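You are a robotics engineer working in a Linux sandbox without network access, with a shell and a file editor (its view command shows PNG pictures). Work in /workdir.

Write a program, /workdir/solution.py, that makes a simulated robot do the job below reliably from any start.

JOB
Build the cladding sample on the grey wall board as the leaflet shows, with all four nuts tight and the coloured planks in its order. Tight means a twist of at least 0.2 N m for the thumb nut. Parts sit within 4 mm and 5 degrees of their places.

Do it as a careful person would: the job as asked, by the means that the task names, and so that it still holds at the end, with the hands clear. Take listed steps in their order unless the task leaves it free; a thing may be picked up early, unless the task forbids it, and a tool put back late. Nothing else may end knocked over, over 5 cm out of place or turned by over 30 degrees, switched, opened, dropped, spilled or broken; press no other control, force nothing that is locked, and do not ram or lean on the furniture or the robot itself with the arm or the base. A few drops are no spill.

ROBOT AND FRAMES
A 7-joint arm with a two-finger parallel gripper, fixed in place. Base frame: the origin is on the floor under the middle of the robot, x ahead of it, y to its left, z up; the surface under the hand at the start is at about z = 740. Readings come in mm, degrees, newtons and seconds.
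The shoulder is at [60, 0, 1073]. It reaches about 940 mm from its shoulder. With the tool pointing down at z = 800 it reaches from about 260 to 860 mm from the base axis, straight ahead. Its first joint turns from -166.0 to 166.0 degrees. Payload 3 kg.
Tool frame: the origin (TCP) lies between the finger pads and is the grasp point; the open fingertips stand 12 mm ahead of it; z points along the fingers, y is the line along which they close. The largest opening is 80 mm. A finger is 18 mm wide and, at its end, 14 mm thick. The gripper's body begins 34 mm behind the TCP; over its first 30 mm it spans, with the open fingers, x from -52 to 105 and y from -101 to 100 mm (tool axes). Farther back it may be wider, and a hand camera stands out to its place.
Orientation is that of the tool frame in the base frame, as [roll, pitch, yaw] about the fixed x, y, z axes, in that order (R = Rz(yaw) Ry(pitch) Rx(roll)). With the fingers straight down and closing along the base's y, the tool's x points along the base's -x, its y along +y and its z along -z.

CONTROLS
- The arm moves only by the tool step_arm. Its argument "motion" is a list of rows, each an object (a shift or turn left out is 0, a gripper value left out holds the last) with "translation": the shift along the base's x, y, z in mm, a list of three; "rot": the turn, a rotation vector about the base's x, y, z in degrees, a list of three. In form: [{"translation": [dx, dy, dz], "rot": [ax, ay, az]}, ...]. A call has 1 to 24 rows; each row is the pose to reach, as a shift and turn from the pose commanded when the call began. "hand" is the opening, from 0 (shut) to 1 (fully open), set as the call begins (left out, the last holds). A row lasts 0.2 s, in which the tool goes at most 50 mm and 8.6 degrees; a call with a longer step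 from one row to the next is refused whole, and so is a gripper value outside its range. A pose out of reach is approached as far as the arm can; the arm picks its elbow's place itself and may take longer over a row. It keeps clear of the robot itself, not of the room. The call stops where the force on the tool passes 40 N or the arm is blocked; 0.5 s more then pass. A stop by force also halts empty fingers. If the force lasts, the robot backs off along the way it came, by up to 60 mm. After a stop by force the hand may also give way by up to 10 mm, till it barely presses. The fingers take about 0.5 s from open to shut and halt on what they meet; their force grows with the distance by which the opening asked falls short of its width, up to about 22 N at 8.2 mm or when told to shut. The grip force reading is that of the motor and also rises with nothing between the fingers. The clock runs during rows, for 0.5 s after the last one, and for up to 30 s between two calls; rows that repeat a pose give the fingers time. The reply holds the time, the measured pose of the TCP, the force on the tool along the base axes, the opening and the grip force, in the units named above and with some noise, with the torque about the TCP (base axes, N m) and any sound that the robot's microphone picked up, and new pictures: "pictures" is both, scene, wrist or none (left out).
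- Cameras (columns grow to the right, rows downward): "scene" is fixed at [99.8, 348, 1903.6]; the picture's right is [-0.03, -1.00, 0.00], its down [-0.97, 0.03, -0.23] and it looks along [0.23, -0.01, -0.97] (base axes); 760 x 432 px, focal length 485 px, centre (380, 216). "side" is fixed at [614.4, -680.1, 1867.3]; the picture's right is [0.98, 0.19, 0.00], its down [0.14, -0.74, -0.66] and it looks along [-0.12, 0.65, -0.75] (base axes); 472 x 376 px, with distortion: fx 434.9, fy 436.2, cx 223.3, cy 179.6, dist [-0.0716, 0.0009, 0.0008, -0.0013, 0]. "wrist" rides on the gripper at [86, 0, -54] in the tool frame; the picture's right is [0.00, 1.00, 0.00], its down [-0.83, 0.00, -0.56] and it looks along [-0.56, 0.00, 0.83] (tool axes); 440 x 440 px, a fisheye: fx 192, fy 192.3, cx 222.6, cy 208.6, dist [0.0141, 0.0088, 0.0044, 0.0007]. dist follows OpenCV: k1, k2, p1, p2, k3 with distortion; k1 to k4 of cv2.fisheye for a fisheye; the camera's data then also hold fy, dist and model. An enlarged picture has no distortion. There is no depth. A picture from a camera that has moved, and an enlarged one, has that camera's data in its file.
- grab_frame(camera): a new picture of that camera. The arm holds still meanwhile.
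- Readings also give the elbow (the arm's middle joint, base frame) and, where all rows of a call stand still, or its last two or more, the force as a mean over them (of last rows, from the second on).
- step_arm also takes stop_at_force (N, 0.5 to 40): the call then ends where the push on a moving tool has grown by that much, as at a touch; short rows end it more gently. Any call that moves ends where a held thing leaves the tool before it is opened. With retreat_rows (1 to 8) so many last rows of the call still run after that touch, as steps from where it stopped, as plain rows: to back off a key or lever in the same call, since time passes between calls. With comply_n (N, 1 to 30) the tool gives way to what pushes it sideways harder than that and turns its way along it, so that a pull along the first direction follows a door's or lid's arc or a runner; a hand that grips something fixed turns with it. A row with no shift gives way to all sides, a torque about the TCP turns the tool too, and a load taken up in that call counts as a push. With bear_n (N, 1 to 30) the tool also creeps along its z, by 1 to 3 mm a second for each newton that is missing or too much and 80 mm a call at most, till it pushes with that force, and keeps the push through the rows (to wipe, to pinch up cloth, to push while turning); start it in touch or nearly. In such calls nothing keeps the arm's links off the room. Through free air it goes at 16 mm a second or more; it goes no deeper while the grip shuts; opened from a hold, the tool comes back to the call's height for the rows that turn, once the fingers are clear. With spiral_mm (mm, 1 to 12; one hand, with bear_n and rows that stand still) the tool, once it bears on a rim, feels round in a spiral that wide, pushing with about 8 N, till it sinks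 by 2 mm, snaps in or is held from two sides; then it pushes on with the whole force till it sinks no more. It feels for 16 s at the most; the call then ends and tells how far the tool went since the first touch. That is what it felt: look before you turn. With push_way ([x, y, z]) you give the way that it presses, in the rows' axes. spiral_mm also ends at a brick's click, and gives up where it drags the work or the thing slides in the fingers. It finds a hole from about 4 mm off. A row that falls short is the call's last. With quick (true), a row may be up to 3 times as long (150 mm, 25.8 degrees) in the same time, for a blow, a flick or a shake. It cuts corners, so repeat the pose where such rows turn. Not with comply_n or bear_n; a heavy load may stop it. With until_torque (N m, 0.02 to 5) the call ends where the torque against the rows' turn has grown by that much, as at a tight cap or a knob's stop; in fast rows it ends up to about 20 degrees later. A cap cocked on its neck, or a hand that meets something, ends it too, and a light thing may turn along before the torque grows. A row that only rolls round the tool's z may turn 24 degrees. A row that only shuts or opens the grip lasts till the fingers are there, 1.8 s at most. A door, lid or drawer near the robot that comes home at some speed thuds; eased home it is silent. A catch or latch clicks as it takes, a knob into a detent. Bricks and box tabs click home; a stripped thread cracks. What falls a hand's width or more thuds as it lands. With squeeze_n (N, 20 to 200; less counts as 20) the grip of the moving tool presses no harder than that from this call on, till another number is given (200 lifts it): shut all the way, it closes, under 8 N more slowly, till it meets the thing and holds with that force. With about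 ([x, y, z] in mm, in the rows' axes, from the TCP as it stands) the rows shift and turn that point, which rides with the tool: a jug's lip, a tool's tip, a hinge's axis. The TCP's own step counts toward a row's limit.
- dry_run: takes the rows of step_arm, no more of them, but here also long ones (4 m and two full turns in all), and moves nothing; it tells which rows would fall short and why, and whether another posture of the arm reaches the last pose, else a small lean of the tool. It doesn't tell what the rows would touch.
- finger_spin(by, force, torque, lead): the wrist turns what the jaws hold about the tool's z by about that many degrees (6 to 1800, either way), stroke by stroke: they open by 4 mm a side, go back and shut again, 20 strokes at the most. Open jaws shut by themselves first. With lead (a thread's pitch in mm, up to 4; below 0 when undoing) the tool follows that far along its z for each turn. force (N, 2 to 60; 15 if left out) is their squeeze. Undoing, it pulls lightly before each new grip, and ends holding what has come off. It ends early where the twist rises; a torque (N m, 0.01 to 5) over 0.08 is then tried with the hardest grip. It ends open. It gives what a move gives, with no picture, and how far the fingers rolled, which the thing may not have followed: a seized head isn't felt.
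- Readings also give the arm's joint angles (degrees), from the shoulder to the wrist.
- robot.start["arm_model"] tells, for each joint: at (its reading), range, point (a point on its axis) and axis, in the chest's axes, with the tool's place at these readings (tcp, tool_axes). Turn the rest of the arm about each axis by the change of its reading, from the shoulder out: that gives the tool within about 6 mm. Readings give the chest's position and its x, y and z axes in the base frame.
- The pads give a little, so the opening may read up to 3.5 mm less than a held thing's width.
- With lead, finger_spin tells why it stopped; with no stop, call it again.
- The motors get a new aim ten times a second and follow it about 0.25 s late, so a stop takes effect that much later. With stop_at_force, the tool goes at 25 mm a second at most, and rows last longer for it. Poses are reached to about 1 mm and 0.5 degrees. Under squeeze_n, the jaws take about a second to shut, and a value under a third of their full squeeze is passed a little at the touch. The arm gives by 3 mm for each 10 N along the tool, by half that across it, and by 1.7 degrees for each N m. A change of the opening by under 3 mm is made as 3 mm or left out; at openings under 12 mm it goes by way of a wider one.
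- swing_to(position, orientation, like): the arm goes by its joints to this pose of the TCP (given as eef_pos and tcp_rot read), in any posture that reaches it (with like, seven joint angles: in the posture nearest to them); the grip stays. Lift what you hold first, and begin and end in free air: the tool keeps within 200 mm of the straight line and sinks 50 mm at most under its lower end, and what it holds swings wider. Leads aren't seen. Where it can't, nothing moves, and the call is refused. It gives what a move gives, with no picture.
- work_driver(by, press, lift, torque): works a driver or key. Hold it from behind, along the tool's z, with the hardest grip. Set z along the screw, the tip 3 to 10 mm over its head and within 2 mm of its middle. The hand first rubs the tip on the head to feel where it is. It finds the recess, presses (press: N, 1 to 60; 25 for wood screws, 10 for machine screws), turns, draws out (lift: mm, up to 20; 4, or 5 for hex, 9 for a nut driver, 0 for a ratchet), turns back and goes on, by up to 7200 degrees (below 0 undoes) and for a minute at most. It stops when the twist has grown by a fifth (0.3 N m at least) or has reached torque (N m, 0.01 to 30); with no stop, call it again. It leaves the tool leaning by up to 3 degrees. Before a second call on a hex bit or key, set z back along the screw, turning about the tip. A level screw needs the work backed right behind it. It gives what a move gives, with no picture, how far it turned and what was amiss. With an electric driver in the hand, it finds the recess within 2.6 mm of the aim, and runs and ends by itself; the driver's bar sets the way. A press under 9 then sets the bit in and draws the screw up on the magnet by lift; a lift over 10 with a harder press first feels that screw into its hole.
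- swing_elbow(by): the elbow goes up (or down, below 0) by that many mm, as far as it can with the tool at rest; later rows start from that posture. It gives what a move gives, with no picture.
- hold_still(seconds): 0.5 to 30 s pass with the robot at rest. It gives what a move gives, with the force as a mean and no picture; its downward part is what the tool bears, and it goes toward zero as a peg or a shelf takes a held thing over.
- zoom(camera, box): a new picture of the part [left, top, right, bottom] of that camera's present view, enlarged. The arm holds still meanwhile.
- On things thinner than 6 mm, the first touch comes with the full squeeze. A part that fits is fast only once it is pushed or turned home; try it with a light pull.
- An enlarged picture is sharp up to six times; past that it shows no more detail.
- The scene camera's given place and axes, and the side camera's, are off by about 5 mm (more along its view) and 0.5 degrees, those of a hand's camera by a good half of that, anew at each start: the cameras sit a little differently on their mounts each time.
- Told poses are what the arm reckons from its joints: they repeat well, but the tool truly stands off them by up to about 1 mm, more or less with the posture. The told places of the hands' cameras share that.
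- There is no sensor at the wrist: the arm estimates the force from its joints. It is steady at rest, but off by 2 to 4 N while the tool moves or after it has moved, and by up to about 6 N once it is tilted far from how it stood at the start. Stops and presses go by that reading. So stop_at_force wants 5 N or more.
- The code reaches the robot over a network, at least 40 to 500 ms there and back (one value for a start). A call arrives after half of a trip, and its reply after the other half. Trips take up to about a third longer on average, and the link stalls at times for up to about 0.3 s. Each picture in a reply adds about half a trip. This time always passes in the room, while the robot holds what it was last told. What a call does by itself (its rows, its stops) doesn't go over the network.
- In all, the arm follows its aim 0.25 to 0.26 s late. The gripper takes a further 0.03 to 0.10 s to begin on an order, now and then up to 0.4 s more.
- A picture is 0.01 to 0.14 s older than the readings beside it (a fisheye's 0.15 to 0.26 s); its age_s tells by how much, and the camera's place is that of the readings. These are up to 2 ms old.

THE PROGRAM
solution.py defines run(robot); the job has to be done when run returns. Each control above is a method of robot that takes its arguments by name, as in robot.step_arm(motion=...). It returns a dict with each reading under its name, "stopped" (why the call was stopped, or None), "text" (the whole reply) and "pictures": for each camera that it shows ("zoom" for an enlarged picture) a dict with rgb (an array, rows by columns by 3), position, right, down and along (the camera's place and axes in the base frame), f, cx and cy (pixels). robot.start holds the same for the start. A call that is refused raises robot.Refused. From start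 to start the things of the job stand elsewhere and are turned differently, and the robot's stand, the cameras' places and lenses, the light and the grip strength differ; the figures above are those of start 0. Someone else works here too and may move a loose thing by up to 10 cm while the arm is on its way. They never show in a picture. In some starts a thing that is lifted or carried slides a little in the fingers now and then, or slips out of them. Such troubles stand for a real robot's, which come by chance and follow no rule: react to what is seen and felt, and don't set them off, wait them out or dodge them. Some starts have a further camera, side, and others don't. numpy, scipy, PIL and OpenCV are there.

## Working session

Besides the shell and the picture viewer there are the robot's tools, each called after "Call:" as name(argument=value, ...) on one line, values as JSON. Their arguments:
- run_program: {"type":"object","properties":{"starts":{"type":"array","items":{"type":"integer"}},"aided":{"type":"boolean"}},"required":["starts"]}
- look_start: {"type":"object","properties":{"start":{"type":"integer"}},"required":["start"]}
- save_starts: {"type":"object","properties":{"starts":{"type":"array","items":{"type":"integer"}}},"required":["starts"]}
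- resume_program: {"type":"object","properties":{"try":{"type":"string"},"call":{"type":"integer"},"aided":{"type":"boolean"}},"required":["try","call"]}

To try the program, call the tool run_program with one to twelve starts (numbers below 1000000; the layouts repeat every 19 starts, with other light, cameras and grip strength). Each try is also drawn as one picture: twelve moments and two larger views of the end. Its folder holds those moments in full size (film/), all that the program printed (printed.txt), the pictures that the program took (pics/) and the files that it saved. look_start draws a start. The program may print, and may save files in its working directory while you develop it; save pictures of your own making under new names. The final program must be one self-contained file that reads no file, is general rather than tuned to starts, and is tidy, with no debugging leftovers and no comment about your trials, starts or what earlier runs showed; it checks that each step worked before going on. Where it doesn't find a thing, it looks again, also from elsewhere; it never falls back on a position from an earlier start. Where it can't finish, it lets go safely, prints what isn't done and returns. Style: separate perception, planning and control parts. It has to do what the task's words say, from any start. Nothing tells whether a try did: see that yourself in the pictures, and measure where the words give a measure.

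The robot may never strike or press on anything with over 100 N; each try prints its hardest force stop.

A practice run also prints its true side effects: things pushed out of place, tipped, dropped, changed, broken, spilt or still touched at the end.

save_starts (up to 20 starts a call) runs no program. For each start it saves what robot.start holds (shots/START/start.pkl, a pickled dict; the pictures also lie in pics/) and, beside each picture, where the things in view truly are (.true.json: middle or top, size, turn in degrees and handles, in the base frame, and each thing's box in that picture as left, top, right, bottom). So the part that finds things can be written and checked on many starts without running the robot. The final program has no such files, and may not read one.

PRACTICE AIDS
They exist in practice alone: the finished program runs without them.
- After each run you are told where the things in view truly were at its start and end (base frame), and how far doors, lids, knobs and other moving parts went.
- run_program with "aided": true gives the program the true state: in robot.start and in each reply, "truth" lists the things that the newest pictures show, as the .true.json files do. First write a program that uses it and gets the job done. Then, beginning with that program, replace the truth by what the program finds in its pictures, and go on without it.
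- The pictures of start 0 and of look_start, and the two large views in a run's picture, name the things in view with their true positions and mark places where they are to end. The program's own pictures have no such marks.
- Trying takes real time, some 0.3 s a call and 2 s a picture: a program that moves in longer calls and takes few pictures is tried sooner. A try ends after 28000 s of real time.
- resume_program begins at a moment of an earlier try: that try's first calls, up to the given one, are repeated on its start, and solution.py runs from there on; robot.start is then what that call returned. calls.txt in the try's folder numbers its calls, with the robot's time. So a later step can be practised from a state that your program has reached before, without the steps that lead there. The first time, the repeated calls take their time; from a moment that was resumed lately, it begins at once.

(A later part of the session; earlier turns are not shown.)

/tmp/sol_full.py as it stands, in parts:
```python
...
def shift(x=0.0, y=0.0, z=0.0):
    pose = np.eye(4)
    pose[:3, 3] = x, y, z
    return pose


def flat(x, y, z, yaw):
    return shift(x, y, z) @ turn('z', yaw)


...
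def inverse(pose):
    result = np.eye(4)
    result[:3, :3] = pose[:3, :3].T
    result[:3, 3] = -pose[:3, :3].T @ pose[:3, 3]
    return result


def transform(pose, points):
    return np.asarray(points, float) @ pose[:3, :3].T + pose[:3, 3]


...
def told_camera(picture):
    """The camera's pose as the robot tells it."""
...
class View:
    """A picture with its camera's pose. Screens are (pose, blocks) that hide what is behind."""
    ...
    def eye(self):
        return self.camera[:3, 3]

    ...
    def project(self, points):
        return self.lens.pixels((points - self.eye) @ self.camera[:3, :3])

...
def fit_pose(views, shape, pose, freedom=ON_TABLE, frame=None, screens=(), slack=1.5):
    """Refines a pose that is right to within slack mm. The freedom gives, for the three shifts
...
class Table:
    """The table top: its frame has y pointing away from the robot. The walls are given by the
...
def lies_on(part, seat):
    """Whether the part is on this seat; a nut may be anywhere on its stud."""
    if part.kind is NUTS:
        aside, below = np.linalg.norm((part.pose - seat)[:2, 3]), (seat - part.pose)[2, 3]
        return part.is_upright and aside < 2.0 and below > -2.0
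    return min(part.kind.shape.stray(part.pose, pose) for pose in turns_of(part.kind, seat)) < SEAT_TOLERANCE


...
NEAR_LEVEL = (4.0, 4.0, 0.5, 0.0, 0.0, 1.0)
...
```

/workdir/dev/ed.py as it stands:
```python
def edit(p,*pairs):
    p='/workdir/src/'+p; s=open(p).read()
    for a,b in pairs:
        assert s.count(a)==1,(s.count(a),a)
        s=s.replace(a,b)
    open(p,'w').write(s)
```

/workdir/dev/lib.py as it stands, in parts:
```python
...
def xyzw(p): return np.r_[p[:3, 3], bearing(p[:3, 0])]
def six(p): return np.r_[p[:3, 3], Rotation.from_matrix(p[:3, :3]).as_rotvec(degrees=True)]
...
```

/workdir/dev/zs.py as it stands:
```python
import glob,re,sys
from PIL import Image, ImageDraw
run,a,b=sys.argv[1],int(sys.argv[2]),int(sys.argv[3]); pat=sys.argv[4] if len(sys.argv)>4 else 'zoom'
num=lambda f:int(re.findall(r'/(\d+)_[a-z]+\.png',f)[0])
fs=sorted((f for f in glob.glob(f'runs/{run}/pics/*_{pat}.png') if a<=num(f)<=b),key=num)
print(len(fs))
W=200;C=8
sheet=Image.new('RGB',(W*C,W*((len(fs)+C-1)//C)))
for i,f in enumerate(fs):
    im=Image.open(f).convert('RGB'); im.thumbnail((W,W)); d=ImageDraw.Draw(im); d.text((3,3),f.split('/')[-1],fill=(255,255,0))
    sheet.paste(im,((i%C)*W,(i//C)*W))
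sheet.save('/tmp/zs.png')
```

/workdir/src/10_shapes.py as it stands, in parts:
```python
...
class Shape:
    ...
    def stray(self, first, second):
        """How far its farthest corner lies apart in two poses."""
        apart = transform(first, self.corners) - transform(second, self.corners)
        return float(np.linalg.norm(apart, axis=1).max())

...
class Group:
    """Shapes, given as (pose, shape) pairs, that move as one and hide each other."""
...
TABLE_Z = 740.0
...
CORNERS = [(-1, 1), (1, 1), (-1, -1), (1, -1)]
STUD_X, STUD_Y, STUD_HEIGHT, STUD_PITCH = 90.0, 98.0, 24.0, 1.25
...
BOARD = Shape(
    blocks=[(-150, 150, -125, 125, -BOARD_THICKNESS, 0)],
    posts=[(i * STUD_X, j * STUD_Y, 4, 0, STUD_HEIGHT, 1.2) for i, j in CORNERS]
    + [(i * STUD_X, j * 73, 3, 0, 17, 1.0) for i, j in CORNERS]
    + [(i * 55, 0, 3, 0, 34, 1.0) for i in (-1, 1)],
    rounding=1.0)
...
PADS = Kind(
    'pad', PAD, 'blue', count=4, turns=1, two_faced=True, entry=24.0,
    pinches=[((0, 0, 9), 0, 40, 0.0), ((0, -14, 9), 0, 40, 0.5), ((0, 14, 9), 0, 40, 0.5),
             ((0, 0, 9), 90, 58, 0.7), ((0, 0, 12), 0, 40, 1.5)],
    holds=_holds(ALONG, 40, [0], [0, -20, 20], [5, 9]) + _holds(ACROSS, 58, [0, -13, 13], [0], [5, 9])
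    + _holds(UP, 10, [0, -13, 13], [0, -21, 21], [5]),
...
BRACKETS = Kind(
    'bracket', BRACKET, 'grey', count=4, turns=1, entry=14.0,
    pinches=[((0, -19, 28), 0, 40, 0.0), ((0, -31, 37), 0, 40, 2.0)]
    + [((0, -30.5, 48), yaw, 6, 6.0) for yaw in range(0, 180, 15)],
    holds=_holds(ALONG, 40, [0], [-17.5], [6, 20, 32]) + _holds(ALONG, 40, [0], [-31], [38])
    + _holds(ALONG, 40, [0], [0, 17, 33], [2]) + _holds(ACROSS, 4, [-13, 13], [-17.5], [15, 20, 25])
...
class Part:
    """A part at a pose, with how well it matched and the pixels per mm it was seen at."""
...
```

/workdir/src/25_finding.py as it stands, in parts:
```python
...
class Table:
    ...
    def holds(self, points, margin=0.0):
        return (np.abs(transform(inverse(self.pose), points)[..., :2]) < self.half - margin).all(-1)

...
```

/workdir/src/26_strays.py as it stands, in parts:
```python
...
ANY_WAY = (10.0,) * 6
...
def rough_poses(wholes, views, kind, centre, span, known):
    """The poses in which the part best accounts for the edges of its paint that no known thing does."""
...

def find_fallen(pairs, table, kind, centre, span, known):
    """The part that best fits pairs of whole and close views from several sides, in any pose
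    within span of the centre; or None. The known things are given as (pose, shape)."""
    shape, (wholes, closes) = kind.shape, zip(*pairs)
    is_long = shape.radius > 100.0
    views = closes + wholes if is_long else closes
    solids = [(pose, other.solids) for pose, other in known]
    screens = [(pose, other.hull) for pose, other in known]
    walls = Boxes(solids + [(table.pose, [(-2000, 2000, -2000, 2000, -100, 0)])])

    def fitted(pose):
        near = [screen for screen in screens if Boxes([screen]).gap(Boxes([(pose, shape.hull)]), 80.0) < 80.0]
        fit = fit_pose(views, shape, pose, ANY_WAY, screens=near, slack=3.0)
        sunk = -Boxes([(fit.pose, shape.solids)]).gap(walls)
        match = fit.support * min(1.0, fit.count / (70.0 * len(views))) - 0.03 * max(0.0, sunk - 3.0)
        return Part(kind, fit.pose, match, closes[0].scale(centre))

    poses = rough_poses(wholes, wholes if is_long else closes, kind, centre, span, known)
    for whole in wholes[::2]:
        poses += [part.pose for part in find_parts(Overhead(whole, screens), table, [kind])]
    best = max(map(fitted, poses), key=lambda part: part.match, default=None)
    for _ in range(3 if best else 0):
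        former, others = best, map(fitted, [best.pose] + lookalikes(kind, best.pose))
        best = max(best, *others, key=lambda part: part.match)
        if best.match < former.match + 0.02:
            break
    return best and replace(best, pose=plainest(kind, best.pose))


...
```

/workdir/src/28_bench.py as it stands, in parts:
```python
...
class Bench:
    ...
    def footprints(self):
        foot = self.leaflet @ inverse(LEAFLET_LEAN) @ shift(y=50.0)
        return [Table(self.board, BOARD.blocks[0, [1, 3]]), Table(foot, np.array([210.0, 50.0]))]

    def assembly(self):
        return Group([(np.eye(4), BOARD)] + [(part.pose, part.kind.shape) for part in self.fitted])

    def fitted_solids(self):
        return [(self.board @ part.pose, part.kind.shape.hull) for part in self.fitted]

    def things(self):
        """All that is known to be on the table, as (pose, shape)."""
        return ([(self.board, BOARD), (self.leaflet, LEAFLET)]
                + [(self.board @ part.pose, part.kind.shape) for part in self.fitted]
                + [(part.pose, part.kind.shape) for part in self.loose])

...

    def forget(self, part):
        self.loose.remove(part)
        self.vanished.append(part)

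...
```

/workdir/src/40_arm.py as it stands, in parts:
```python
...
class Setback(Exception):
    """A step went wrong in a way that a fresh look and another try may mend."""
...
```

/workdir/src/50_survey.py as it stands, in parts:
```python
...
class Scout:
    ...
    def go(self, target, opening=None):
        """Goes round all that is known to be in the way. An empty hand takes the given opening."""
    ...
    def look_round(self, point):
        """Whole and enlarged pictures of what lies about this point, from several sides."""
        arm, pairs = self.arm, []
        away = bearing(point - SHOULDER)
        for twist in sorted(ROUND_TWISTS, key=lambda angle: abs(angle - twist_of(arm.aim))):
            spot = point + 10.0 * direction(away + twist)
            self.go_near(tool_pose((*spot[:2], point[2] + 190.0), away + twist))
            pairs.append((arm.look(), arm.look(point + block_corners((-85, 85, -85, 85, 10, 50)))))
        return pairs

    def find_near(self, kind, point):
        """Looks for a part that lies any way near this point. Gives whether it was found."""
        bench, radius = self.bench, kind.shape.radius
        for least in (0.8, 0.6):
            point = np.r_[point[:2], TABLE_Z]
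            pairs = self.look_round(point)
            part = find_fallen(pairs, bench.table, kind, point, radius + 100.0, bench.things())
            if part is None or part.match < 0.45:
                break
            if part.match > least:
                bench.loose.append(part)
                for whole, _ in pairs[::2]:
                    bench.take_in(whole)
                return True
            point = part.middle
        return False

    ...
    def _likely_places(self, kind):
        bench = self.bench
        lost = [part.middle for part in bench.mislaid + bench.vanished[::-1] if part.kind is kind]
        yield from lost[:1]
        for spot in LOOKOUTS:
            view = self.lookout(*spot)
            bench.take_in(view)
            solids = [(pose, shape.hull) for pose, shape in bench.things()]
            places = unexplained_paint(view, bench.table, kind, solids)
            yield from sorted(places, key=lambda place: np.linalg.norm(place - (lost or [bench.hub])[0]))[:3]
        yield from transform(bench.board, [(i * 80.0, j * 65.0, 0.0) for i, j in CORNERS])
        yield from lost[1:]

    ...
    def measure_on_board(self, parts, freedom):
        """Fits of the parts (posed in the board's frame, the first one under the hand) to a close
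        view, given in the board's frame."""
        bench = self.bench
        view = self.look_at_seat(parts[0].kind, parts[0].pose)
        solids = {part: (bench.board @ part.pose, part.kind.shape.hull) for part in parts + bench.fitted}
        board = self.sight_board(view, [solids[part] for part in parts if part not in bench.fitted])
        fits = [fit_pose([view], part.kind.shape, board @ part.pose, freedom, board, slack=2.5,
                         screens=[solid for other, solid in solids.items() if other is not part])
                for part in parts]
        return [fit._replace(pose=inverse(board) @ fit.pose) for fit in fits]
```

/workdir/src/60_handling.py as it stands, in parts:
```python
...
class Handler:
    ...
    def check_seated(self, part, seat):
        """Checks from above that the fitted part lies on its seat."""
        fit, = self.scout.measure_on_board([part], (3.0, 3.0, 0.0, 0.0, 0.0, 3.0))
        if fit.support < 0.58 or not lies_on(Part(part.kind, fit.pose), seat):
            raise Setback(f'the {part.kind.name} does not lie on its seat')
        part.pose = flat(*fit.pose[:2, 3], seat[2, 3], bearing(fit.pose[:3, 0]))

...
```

```bash
cd /workdir; cat > dev/c109c.py <<'E'
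import sys; sys.path.insert(0,'dev')
from lib import *
import json,glob,re
from PIL import Image
R='runs/045_start109/pics/'
corr,board=pickle.load(open('/tmp/c109.pkl','rb'))
def load(n,k='zoom'):
    f=R+f'{n}_{k}.png'
    d=json.load(open(f[:-4]+'.json')); d['rgb']=np.array(Image.open(f).convert('RGB'))
    return View(d,told_camera(d)@corr)
pads=[flat(i * STUD_X, j * 89.0, 0.0, 90.0 - j * 90.0) for i, j in CORNERS]
seats=[flat(i * STUD_X, j * 75.5, 10.0, 90.0 - j * 90.0) for i, j in CORNERS]
for n in (215,216,236):
    v=load(n)
    seat=min(seats,key=lambda s:np.linalg.norm(v.project(transform(board@s,(0,0,10.)))-v.lens.size/2))
    scr=[(board@p,PADS.shape.hull) for p in pads]
    f=fit_pose([v],BRACKETS.shape,board@seat,(3,3,0,0,0,3),screens=scr,slack=2.5)
    print(n,round(f.support,3),f.count,six(inverse(board@seat)@f.pose))
ns=(244,247,252,255)
vs=[load(n) for n in ns]
f=fit_pose(vs,BRACKETS.shape,board@seat,ANY_WAY,screens=scr,slack=3.0)
print(ns,round(f.support,3),f.count,six(inverse(board@seat)@f.pose),BRACKETS.shape.stray(f.pose,board@seat))
print(xyzw(board@seat))
# where did the later rounds look
zs=sorted(int(re.findall(r'(\d+)_zoom',f)[0]) for f in glob.glob(R+'*_zoom.png'))
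last=None
for n in zs:
    if n<420: continue
    d=json.load(open(R+f'{n}_zoom.json')); c=told_camera(d)
    ray=c[:3,:3]@np.array([(220-d['cx'])/d['f'],(220-d['cy'])/d['f'],1]); p=c[:3,3]+ray*(770-c[2,3])/ray[2]
    if last is None or np.linalg.norm(p-last)>45: print(); print(n,p[:2].round(),end=' ')
    print('.' if c[2,3]>960 else 'c',end='')
    last=p
E
python3 dev/c109c.py | head -150 | paste -sd'|' | cut -c1-5000
```

```text
215 0.642 201 [ 0.44 -0.39  0.    0.    0.   -0.19]|216 0.672 201 [ 0.44 -0.49  0.    0.    0.   -0.2 ]|236 0.672 201 [ 0.38 -0.72  0.    0.    0.    0.28]|(244, 247, 252, 255) 0.89 1206 [-0.17  0.6  -0.88  0.89 -0.49  0.54] 1.7331712548887739|[401.04 531.19 770.    45.05]||428 [423. 286.] ..|435 [347. 246.] .|438 [325. 312.] .|454 [918. 205.] .|459 [936. 246.] .|465 [982. 159.] .|468 [747. 260.] ..|474 [981. 164.] ...|491 [-110.  693.] .|496 [-87. 750.] .|502 [-187.  718.] .|509 [-118.  812.] .|512 [-48. 873.] .|515 [-23. 829.] .|521 [-54. 773.] .|524 [-128.  790.] .|534 [869. 167.] .|537 [890. 216.] .|542 [914. 129.] .|545 [749. 219.] ..|551 [991. 134.] ...|571 [278. 201.] ..|588 [208. 150.] .|625 [425. 286.] ..|631 [347. 246.] .|635 [325. 313.] .|651 [914. 205.] ..|661 [977. 156.] .|664 [744. 259.] .|672 [-99. 707.] .|677 [-77. 764.] .|682 [-176.  730.] .|689 [-105.  823.] .|700 [867. 164.] .|703 [887. 213.] .|708 [911. 126.] .|711 [766. 210.] ..|717 [983. 135.] ...|739 [328. 137.] .|746 [316.  84.] .|752 [246. 104.] .|759 [248. 177.] .|795 [424. 286.] ..|801 [347. 246.] .|804 [325. 313.] .|820 [918. 208.] ..|830 [981. 159.] .|833 [746. 261.] ..|839 [989. 160.] ...|856 [-95. 714.] .|861 [-71. 771.] .|866 [-170.  737.] .|873 [-99. 828.] .|878 [-132.  671.] .|881 [-116.  727.] .|886 [-210.  692.] .|893 [-144.  791.] .|901 [866. 166.] .|904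 [887. 215.] .|909 [912. 128.] .|912 [746. 218.] .|924 [327. 137.] .|931 [316.  82.] .|937 [247. 103.] .|944 [249. 176.] .|980 [425. 287.] ..|986 [347. 246.] .|991 [327. 314.] .|1006 [915. 204.] ..|1017 [981. 157.] .|1020 [745. 258.] ..|1026 [975. 163.] ...|1043 [-115.  689.] .|1048 [-92. 743.] .|1053 [-192.  711.] .|1060 [-123.  807.] .|1063 [-50. 870.] .|1066 [-25. 827.] .|1071 [-52. 765.] .|1074 [-128.  788.] .|1083 [866. 165.] .|1086 [885. 213.] .|1091 [912. 128.] .|1094 [764. 211.] .|1107 [326. 138.] .|1115 [316.  84.] .|1121 [245. 105.] .|1128 [246. 177.] .|1164 [425. 286.] ..|1170 [347. 246.] .|1173 [326. 313.] .|1188 [912. 202.] ..|1199 [991. 153.] .|1202 [740. 258.] .|1209 [-87. 721.] .|1215 [-64. 779.] .|1220 [-165.  744.] .|1227 [-92. 834.] .|1232 [-131.  670.] .|1235 [-111.  720.] .|1240 [-209.  692.] .|1247 [-144.  791.] .|1262 [331. 134.] .|1270 [319.  79.] .|1276 [250. 102.] .|1282 [253. 174.] .|1317 [423. 286.] ..|1323 [346. 246.] .|1327 [326. 313.] .|1342 [925. 207.] ..|1348 [983. 162.] .|1353 [730. 267.] .|1356 [879. 436.] .|1359 [971. 254.] .|1364 [1056.  302.] ..|1374 [-87. 724.] .|1379 [-63. 780.] .|1384 [-164.  747.] .|1391 [-91. 835.] .|1397 [-133.  669.] .|1400 [-117.  725.] .|1405 [-211.  692.] .|1412 [-148.  791.] .|1419 [867. 167.] .|1422 [888. 216.] .|1427 [915. 127.] .|1430 [748. 217.] .|1442 [327. 138.] .|1450 [316.  82.] .|1456 [246. 103.] .|1463 [248. 177.] .|1499 [424. 286.] ..|1505 [347. 246.] .|1508 [326. 313.] .|1515 [-215.  690.] .|1520 [-136.  666.] .|1524 [-119.  724.] .|1527 [-150.  789.] .|1540 [918. 208.] ..|1551 [984. 162.] .|1554 [748. 263.] ..|1560 [992. 161.] ...|1576 [-63. 753.] .|1581 [-35. 812.] .
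```

```bash
cd /workdir; python3 dev/zs.py 045_start109 236 266 '*'; cat src/36_rescue.py | sed -n 1,200p
```

```text
14


# ======================================================================================
# Planning: setting a fallen part back on its feet
# ======================================================================================

WAYS_UP = sphere(3000)
HOLD_TILTS = (0, 12, -12, 24, -22, 33, -30, 41)
LAYING_TILTS = (0, 15, -15, 28, -26, 38, -33, 46, -40, 54)
LAYING_ROLLS = (0, 12, -12, 24, -24)
HIGHEST_RELEASE = 30.0


def holds_on(part):
    """Grips on a part that lies any way. The fingers may close a little askew, and so turn it."""
    floor = transform(part.pose, part.kind.shape.skin)[:, 2].min()
    grips = []
    for (point, line, width), side in itertools.product(part.kind.holds, (-1.0, 1.0)):
        point, line = transform(part.pose, point), side * part.pose[:3, :3] @ line
        slope = np.degrees(np.arcsin(np.clip(line[2], -1.0, 1.0)))
        rolls = [roll for roll in {slope, 0.0, slope - 12.0, slope + 12.0, slope - 22.0, slope + 22.0}
                 if abs(roll - slope) < 23.0 and abs(roll) < 33.0]
        for roll, tilt in itertools.product(rolls, HOLD_TILTS):
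            axes = turn('x', roll) @ turn('y', 180.0 + tilt)
            tool = flat(*point, bearing(line) - 90.0) @ axes @ shift(z=-5.0)
            slant = 12.0 * np.sin(np.radians(abs(roll - slope)))
            tips = fingertip_corners(width + 2 * slant + 8.0)
            tool = raised(tool, max(0.0, floor + 2.0 - transform(tool, tips)[:, 2].min()))
            aside, _, depth = transform(inverse(tool), point)
            if depth < FINGER_TIP - 0.5 and abs(aside) < 8.0:
                turned = about(point, turn_between(line, tool[:3, 1])) @ part.pose
                held = inverse(tool) @ turned
                held[1, 3] -= transform(inverse(tool), point)[1]
                cost = (abs(tilt) / 14.0 + abs(roll) / 20.0 + abs(roll - slope) / 8.0 + (depth - 5.0) / 5.0
                        + np.linalg.norm(point - transform(part.pose, part.kind.shape.mass_centre)) / 35.0)
                grips.append(Grip(tool, held, width, slant, cost, -28.0 * tool[:3, 2]))
    return within_reach(grips)


def free_holds(part, obstacles):
    """The holds for which the part itself and its surroundings leave room, the best first."""
    grips, blocks = [], part.kind.shape.blocks
    for grip in holds_on(part):
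        if Boxes([(np.eye(4), finger_blocks(grip.width + 2.0))]).gap(Boxes([(grip.held, blocks)])) < 0.5:
            continue
        play, cost = room_for(grip.tool, grip.width + 2 * grip.play, obstacles, 5.0, grip.standoff)
        hand = Hand(grip.width + 2 * (grip.play + play))
        if (cost < np.inf and hand.opening <= FULL_OPENING
                and hand.gap(way_down(grip.tool, grip.standoff), Boxes([(part.pose, blocks)])) > 1.0):
            grips.append(grip._replace(play=grip.play + play, cost=grip.cost + cost))
    return sorted(grips, key=lambda grip: grip.cost)


@functools.cache
def toppling(kind):
    """For each of the ways up in which a part may be let go on the table: how far from upright
    it may at worst come to rest, and how far it topples on the way."""
    ups, arms = WAYS_UP, kind.shape.mass_centre - kind.shape.skin
    for _ in range(300):
        arm = arms[(ups @ arms.T).argmax(1)]
        ups = unit(ups - np.radians(0.7) * _across(arm, ups))
    leans = np.degrees(np.arccos(np.clip(np.abs(ups[:, 2]) if kind.two_faced else ups[:, 2], -1, 1)))
    near = WAYS_UP @ WAYS_UP.T > np.cos(np.radians(6.0))
    return (near * leans).max(1), np.degrees(np.arccos(np.clip(_dot(ups, WAYS_UP)[:, 0], -1, 1)))


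def ways_to_lay(kind, grip):
    """The cheapest poses over a spot in which to let go of a part in this grip, with their costs.
    A long part is laid flat on some face; a small one may be left to topple toward upright."""
    _, across, up = (grip.tool @ grip.held)[:3, :3].T
    faces = (up, -up, across, -across) if kind.is_long else (up,)
    tools = [turn_between(face, UP) @ moved_to(grip.tool, 0.0) for face in faces]
    if not kind.is_long:
        tools += [turn('z', tool_yaw(grip.tool)) @ turn('x', roll) @ turn('y', 180.0 + tilt)
                  for roll, tilt in itertools.product(LAYING_ROLLS, LAYING_TILTS)]
    tools = np.array(tools)
    poses = tools @ grip.held
    lowest = (poses[:, 2, :3] @ kind.shape.skin.T).min(1) + poses[:, 2, 3]
    drops = np.maximum(0.0, lowest + 2.0 - Hand(grip.width + 9.0).lowest(tools))
    leans, falls = (values[(poses[:, 2, :3] @ WAYS_UP.T).argmax(1)] for values in toppling(kind))
    costs = (leans / 5.0 + falls / 15.0 + drops / 5.0
             + 4.0 * (1.0 + tools[:, 2, 2]) + 3.0 * np.abs(tools[:, 2, 1]))
    costs[(drops > HIGHEST_RELEASE) | (tools[:, 2, 2] > -0.45)] = np.inf
    return [(costs[i], shift(*-transform(poses[i], kind.shape.middle)[:2], drops[i] - lowest[i]) @ poses[i])
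            for i in np.argsort(costs)[:4] if costs[i] < np.inf]


def plan_laying(bench, part, grips, obstacles):
    """The move that best lays the part on the table in one of these grips, or None."""
    options = [(grip.cost + cost, grip, lie) for grip in grips
               for cost, lie in ways_to_lay(part.kind, grip)]
    options.sort(key=lambda option: option[0])
    for _, grip, lie in options[:12] + options[12::max(1, len(options) // 20)]:
        if lie[2, 2] > 0.99 or not part.kind.is_long:
            move = spots_for(bench, part, [grip], obstacles, lie, 24.0 if lie[2, 2] > 0.99 else 40.0)
        else:
            move = spots_for(bench, part, [grip], obstacles, lie, 40.0, lambda target: plan_tipping(
                bench, Part(part.kind, plainest(part.kind, target)), obstacles))
        if move:
            return move
    return None


def plan_tipping(bench, part, obstacles):
    """A drag by the edge of its top that tips a long part over, toward upright; or None."""
    kind, corners = part.kind, transform(part.pose, part.kind.shape.corners)
    heights = np.sort(corners[:, 2]) - TABLE_Z
    height, lies_flat = heights[-1], heights[0] < 3.0 and heights[3] < heights[0] + 6.0
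    if not kind.is_long or not lies_flat or height > 55.0:
        return None
    drags = []
    for side, back in itertools.product((-90.0, 90.0), (0.0, 180.0)):
        ahead = direction(bearing(part.pose[:3, 0]) + side)
        foot = np.r_[part.middle[:2], TABLE_Z] + ahead * ((corners - part.middle) @ ahead).max()
        tipped = plainest(kind, about(foot, turn_between(UP, ahead)) @ part.pose)
        overlap = max(6.0, 0.27 * height)
        tool = tool_pose(foot + (9.0 - overlap) * ahead + (height + FINGER_TIP) * UP, bearing(ahead) + back)
        slide = (height + overlap + 6.0) * ahead
        tools = way_down(tool) + along(tool, slide - height * UP) + way_down(shift(*slide) @ tool)
        load = strain(tools).max()
        if (tipped[2, 2] > part.pose[2, 2] + 0.5 and load < 0.9 and Hand(0.0).gap(tools, obstacles) > 2.5
                and _is_free(bench.table, kind.shape, tipped, obstacles, 12.0)):
            drags.append(Drag(part, Grip(tool, None, 0.0, 0.0, load), slide, load))
    return min(drags, key=lambda drag: drag.cost, default=None)


def plan_way_out(hand, tool, obstacles):
    """The sideways shift after which a fallen part can be lifted without catching under anything."""
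    def merit(slide):
        lifted = [raised(shift(*slide) @ tool, height) for height in range(5, 65, 5)]
        return (min(hand.gap(along(raised(tool, 3.0), slide), obstacles), 1.0)
                + min(hand.gap(lifted, obstacles), 2.5) - np.linalg.norm(slide) / 30.0)

    return max((length * direction(heading) for length in (0, 8, 16, 30) for heading in range(0, 360, 30)),
               key=merit)


def plan_rescue(bench, part, seats):
    """The next move for a fallen part, or None: to a seat if it is upright, or else to the table."""
    obstacles, move = bench.obstacles(without=[part]), None
    if part.is_upright:
        seats = [seat for seat in seats if lies_on(part, bench.board @ seat)] or seats
        move = (plan_direct(bench, part, seats, obstacles)
                or spots_for(bench, part, free_grips(part, obstacles), obstacles))
    return (move or plan_tipping(bench, part, obstacles)
            or plan_laying(bench, part, free_holds(part, obstacles), obstacles))
```

View /tmp/zs.png

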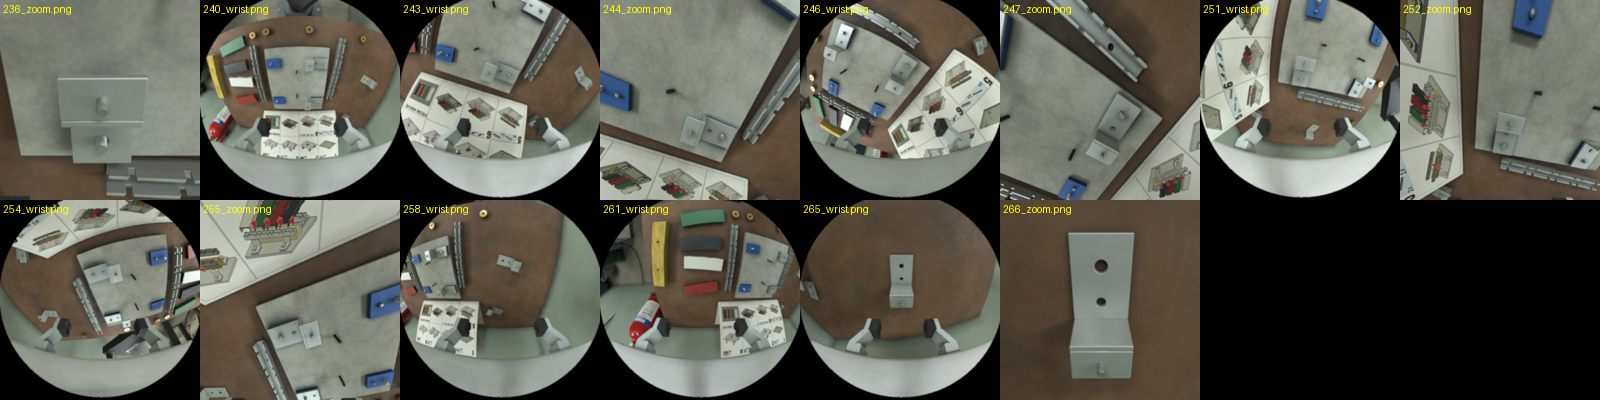

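```bash
cd /workdir; cat > dev/c109d.py <<'E'
import sys; sys.path.insert(0,'dev')
from lib import *
import json,glob,re
from PIL import Image
R='runs/045_start109/pics/'
corr,board=pickle.load(open('/tmp/c109.pkl','rb'))
def load(n,k='zoom'):
    f=R+f'{n}_{k}.png'
    d=json.load(open(f[:-4]+'.json')); d['rgb']=np.array(Image.open(f).convert('RGB'))
    return View(d,told_camera(d)@corr)
pads=[flat(i * STUD_X, j * 89.0, 0.0, 90.0 - j * 90.0) for i, j in CORNERS]
seats=[flat(i * STUD_X, j * 75.5, 10.0, 90.0 - j * 90.0) for i, j in CORNERS]
def near(v): return min(seats,key=lambda s:np.linalg.norm(v.project(transform(board@s,(0,0,10.)))-v.lens.size/2))
s1,s2=near(load(215)),near(load(236))
v=load(236)
asm=Group([(np.eye(4),BOARD)]+[(p,PADS.shape) for p in pads]+[(s,BRACKETS.shape) for s in (s1,s2)])
for dx,dy in ((0,0),(1,0),(-1,0),(0,1),(0,-1),(1,1),(-1,-1)):
    fb=fit_pose([v],asm,shift(dx,dy,0)@board,NEAR_LEVEL); b=fb.pose
    scr=[(board@p,PADS.shape.hull) for p in pads]+[(board@s1,BRACKETS.shape.hull)]
    f=fit_pose([v],BRACKETS.shape,b@s2,(3,3,0,0,0,3),b,slack=2.5,screens=scr)
    print('board',round(fb.support,2),fb.count,six(inverse(board)@b),'bracket',round(f.support,3),f.count,six(inverse(s2)@inverse(b)@f.pose))
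pairs=[(load(a,'wrist'),load(a+1)) for a in (243,246,251,254)]
table=Table(flat(400,400,740,-45),np.array([600.,400.]))
known=[(board,BOARD)]+[(board@p,PADS.shape) for p in pads]+[(board@s1,BRACKETS.shape)]
c=np.r_[transform(board@s2,BRACKETS.shape.middle)[:2],TABLE_Z]
p=find_fallen(pairs,table,BRACKETS,c,BRACKETS.shape.radius+100,known)
print(p and (p.match,six(inverse(board@s2)@p.pose)))
E
python3 dev/c109d.py
```

```text
board 0.67 309 [ 0.76  0.2  -1.47  0.    0.   -0.08] bracket 0.637 201 [-0.3  -0.03  0.    0.    0.    0.33]
board 0.7 307 [ 0.74  0.01 -1.3   0.    0.   -0.06] bracket 0.627 201 [-0.28  0.04  0.    0.    0.    0.33]
board 0.66 309 [ 0.75  0.22 -1.47  0.    0.   -0.08] bracket 0.627 201 [-0.3  -0.03  0.    0.    0.    0.34]
board 0.67 309 [ 0.75  0.21 -1.48  0.    0.   -0.08] bracket 0.632 201 [-0.3  -0.03  0.    0.    0.    0.34]
board 0.69 307 [ 0.74  0.01 -1.29  0.    0.   -0.06] bracket 0.627 201 [-0.28  0.05  0.    0.    0.    0.34]
board 0.66 309 [ 0.76  0.2  -1.47  0.    0.   -0.08] bracket 0.637 201 [-0.31 -0.03  0.    0.    0.    0.33]
board 0.69 309 [ 0.78  0.03 -1.36  0.    0.   -0.04] bracket 0.637 201 [-0.3   0.02  0.    0.    0.    0.31]Traceback (most recent call last):
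  File "/workdir/dev/c109d.py", line 26, in <module>
    p=find_fallen(pairs,table,BRACKETS,c,BRACKETS.shape.radius+100,known)
  File "/workdir/src/26_strays.py", line 185, in find_fallen
    poses = rough_poses(wholes, wholes if is_long else closes, kind, centre, span, known)
  File "/workdir/src/26_strays.py", line 140, in rough_poses
    paints = [cv2.dilate(Overhead(whole).paints[kind.paint], np.ones((5, 5))) for whole in wholes]
                         ~~~~~~~~^^^^^^^
  File "/workdir/src/25_finding.py", line 34, in __init__
    self.paints = self._sort_paints()
                  ~~~~~~~~~~~~~~~~~^^
  File "/workdir/src/25_finding.py", line 50, in _sort_paints
    tint -= np.median(view.sample(tint, view.project(transform(view.tool, PALM_PATCH))[None])[0], 0)
                                                     ~~~~~~~~~^^^^^^^^^^^^^^^^^^^^^^^
  File "/workdir/src/00_head.py", line 63, in transform
    return np.asarray(points, float) @ pose[:3, :3].T + pose[:3, 3]
                                       ~~~~^^^^^^^^
TypeError: 'NoneType' object is not subscriptable
```

```bash
cd /workdir; cp -r src /tmp/src_045; python3 - <<'E'
import sys; sys.path.insert(0,'dev')
from ed import edit
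edit('60_handling.py',
('''        """Checks from above that the fitted part lies on its seat."""
        fit, = self.scout.measure_on_board([part], (3.0, 3.0, 0.0, 0.0, 0.0, 3.0))
        if fit.support < 0.58 or not lies_on(Part(part.kind, fit.pose), seat):
            raise Setback(f'the {part.kind.name} does not lie on its seat')
''','''        """Checks that the fitted part lies on its seat. Edges may not show against the board, so
        where the view from above leaves a doubt, views from all round decide."""
        fit, = self.scout.measure_on_board([part], (3.0, 3.0, 0.0, 0.0, 0.0, 3.0))
        if fit.support < 0.58 or not lies_on(Part(part.kind, fit.pose), seat):
            fit = self.scout.measure_all_round(part)
            if fit.support < 0.65 or not lies_on(Part(part.kind, fit.pose), seat):
                raise Setback(f'the {part.kind.name} does not lie on its seat')
'''))
edit('50_survey.py',
('''        return [fit._replace(pose=inverse(board) @ fit.pose) for fit in fits]
''','''        return [fit._replace(pose=inverse(board) @ fit.pose) for fit in fits]

    def measure_all_round(self, part):
        """The fit of a fitted part, free to lie any way, to views from several sides, given in
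        the board's frame. The hand comes back to where it was."""
        arm, bench = self.arm, self.bench
        former, opening, pose = arm.aim, arm.width, bench.board @ part.pose
        views = [close for _, close in self.look_round(transform(pose, part.kind.shape.middle))]
        self.go(former, opening)
        rest = replace(bench, fitted=[other for other in bench.fitted if other is not part])
        fit = fit_pose(views, part.kind.shape, pose, ANY_WAY, screens=rest.fitted_solids(), slack=3.0)
        board = fit_pose(views, rest.assembly(), bench.board, NEAR_LEVEL, slack=3.0,
                         screens=[(fit.pose, part.kind.shape.hull)]).pose
        return fit._replace(pose=inverse(board) @ fit.pose)
'''),
('''        """Whole and enlarged pictures of what lies about this point, from several sides."""
        arm, pairs = self.arm, []
''','''        """Whole and enlarged pictures of what lies about this point of the table, from several sides."""
        arm, pairs, point = self.arm, [], np.r_[point[:2], TABLE_Z]
'''),
('''        bench, radius = self.bench, kind.shape.radius
        for least in (0.8, 0.6):
            point = np.r_[point[:2], TABLE_Z]
            pairs = self.look_round(point)
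            part = find_fallen(pairs, bench.table, kind, point, radius + 100.0, bench.things())
''','''        bench, span = self.bench, kind.shape.radius + 100.0
        for least in (0.8, 0.6):
            point = np.r_[point[:2], TABLE_Z]
            pairs = self.look_round(point)
            guesses = [part.pose for part in bench.lost(kind) if np.linalg.norm(part.middle - point) < span]
            part = find_fallen(pairs, bench.table, kind, point, span, bench.things(), guesses[:3])
'''),
('''        lost = [part.middle for part in bench.mislaid + bench.vanished[::-1] if part.kind is kind]
        yield from lost[:1]
''','''        lost = [part.middle for part in bench.lost(kind)]
        yield from lost[:1]
        yield from (place for place in lost if bench.footprints()[0].holds(place))
'''))
edit('28_bench.py',
('''    def forget(self, part):
''','''    def lost(self, kind):
        """The last sightings of parts of this kind that were lost afterwards, the latest first."""
        return [part for part in self.mislaid + self.vanished[::-1] if part.kind is kind]

    def forget(self, part):
'''))
edit('26_strays.py',
('''def find_fallen(pairs, table, kind, centre, span, known):
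    """The part that best fits pairs of whole and close views from several sides, in any pose
    within span of the centre; or None. The known things are given as (pose, shape)."""
''','''def find_fallen(pairs, table, kind, centre, span, known, guesses):
    """The part that best fits pairs of whole and close views from several sides, in any pose
    within span of the centre; or None. The known things are given as (pose, shape), and the
    guesses are poses worth trying."""
'''),
('''    poses = rough_poses(wholes, wholes if is_long else closes, kind, centre, span, known)
''','''    poses = guesses + rough_poses(wholes, wholes if is_long else closes, kind, centre, span, known)
'''))
E
grep -n "def holds" -A8 src/25_finding.py; grep -n "PALM_PATCH" src/*.py; grep -n "find_fallen" dev/*.py | grep -v solution | head; sed -n 1,60p src/40_arm.py | grep -n "aim" 
```

```text
210:    def holds(self, points, margin=0.0):
211-        return (np.abs(transform(inverse(self.pose), points)[..., :2]) < self.half - margin).all(-1)
212-
213-    def spot(self, x, y, z=0.0):
214-        """A point over the table, with x and y from -1 to 1 between its edges."""
215-        return transform(self.pose, (x * self.half[0], y * self.half[1], z))
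216-
217-
218-def find_table(views, footprints=()):
src/25_finding.py:11:PALM_PATCH = grid(10.0, 2.0, (0, 3, 0), (0, 0, 0.5)) + (30.0, 0.0, -52.0)
src/25_finding.py:50:        tint -= np.median(view.sample(tint, view.project(transform(view.tool, PALM_PATCH))[None])[0], 0)
dev/c109d.py:26:p=find_fallen(pairs,table,BRACKETS,c,BRACKETS.shape.radius+100,known)
dev/ff.py:6:    t=time.process_time(); f=find_fallen(pairs,b.table,k,centre,k.shape.radius+100,b.things())
dev/spy.py:75:    wrapf(lib,'find_fallen',ff)
33:        self.aim = self.pose
52:        self.offset, self.pose, self.aim = (p @ offset for p in (self.offset, self.pose, self.aim))
```

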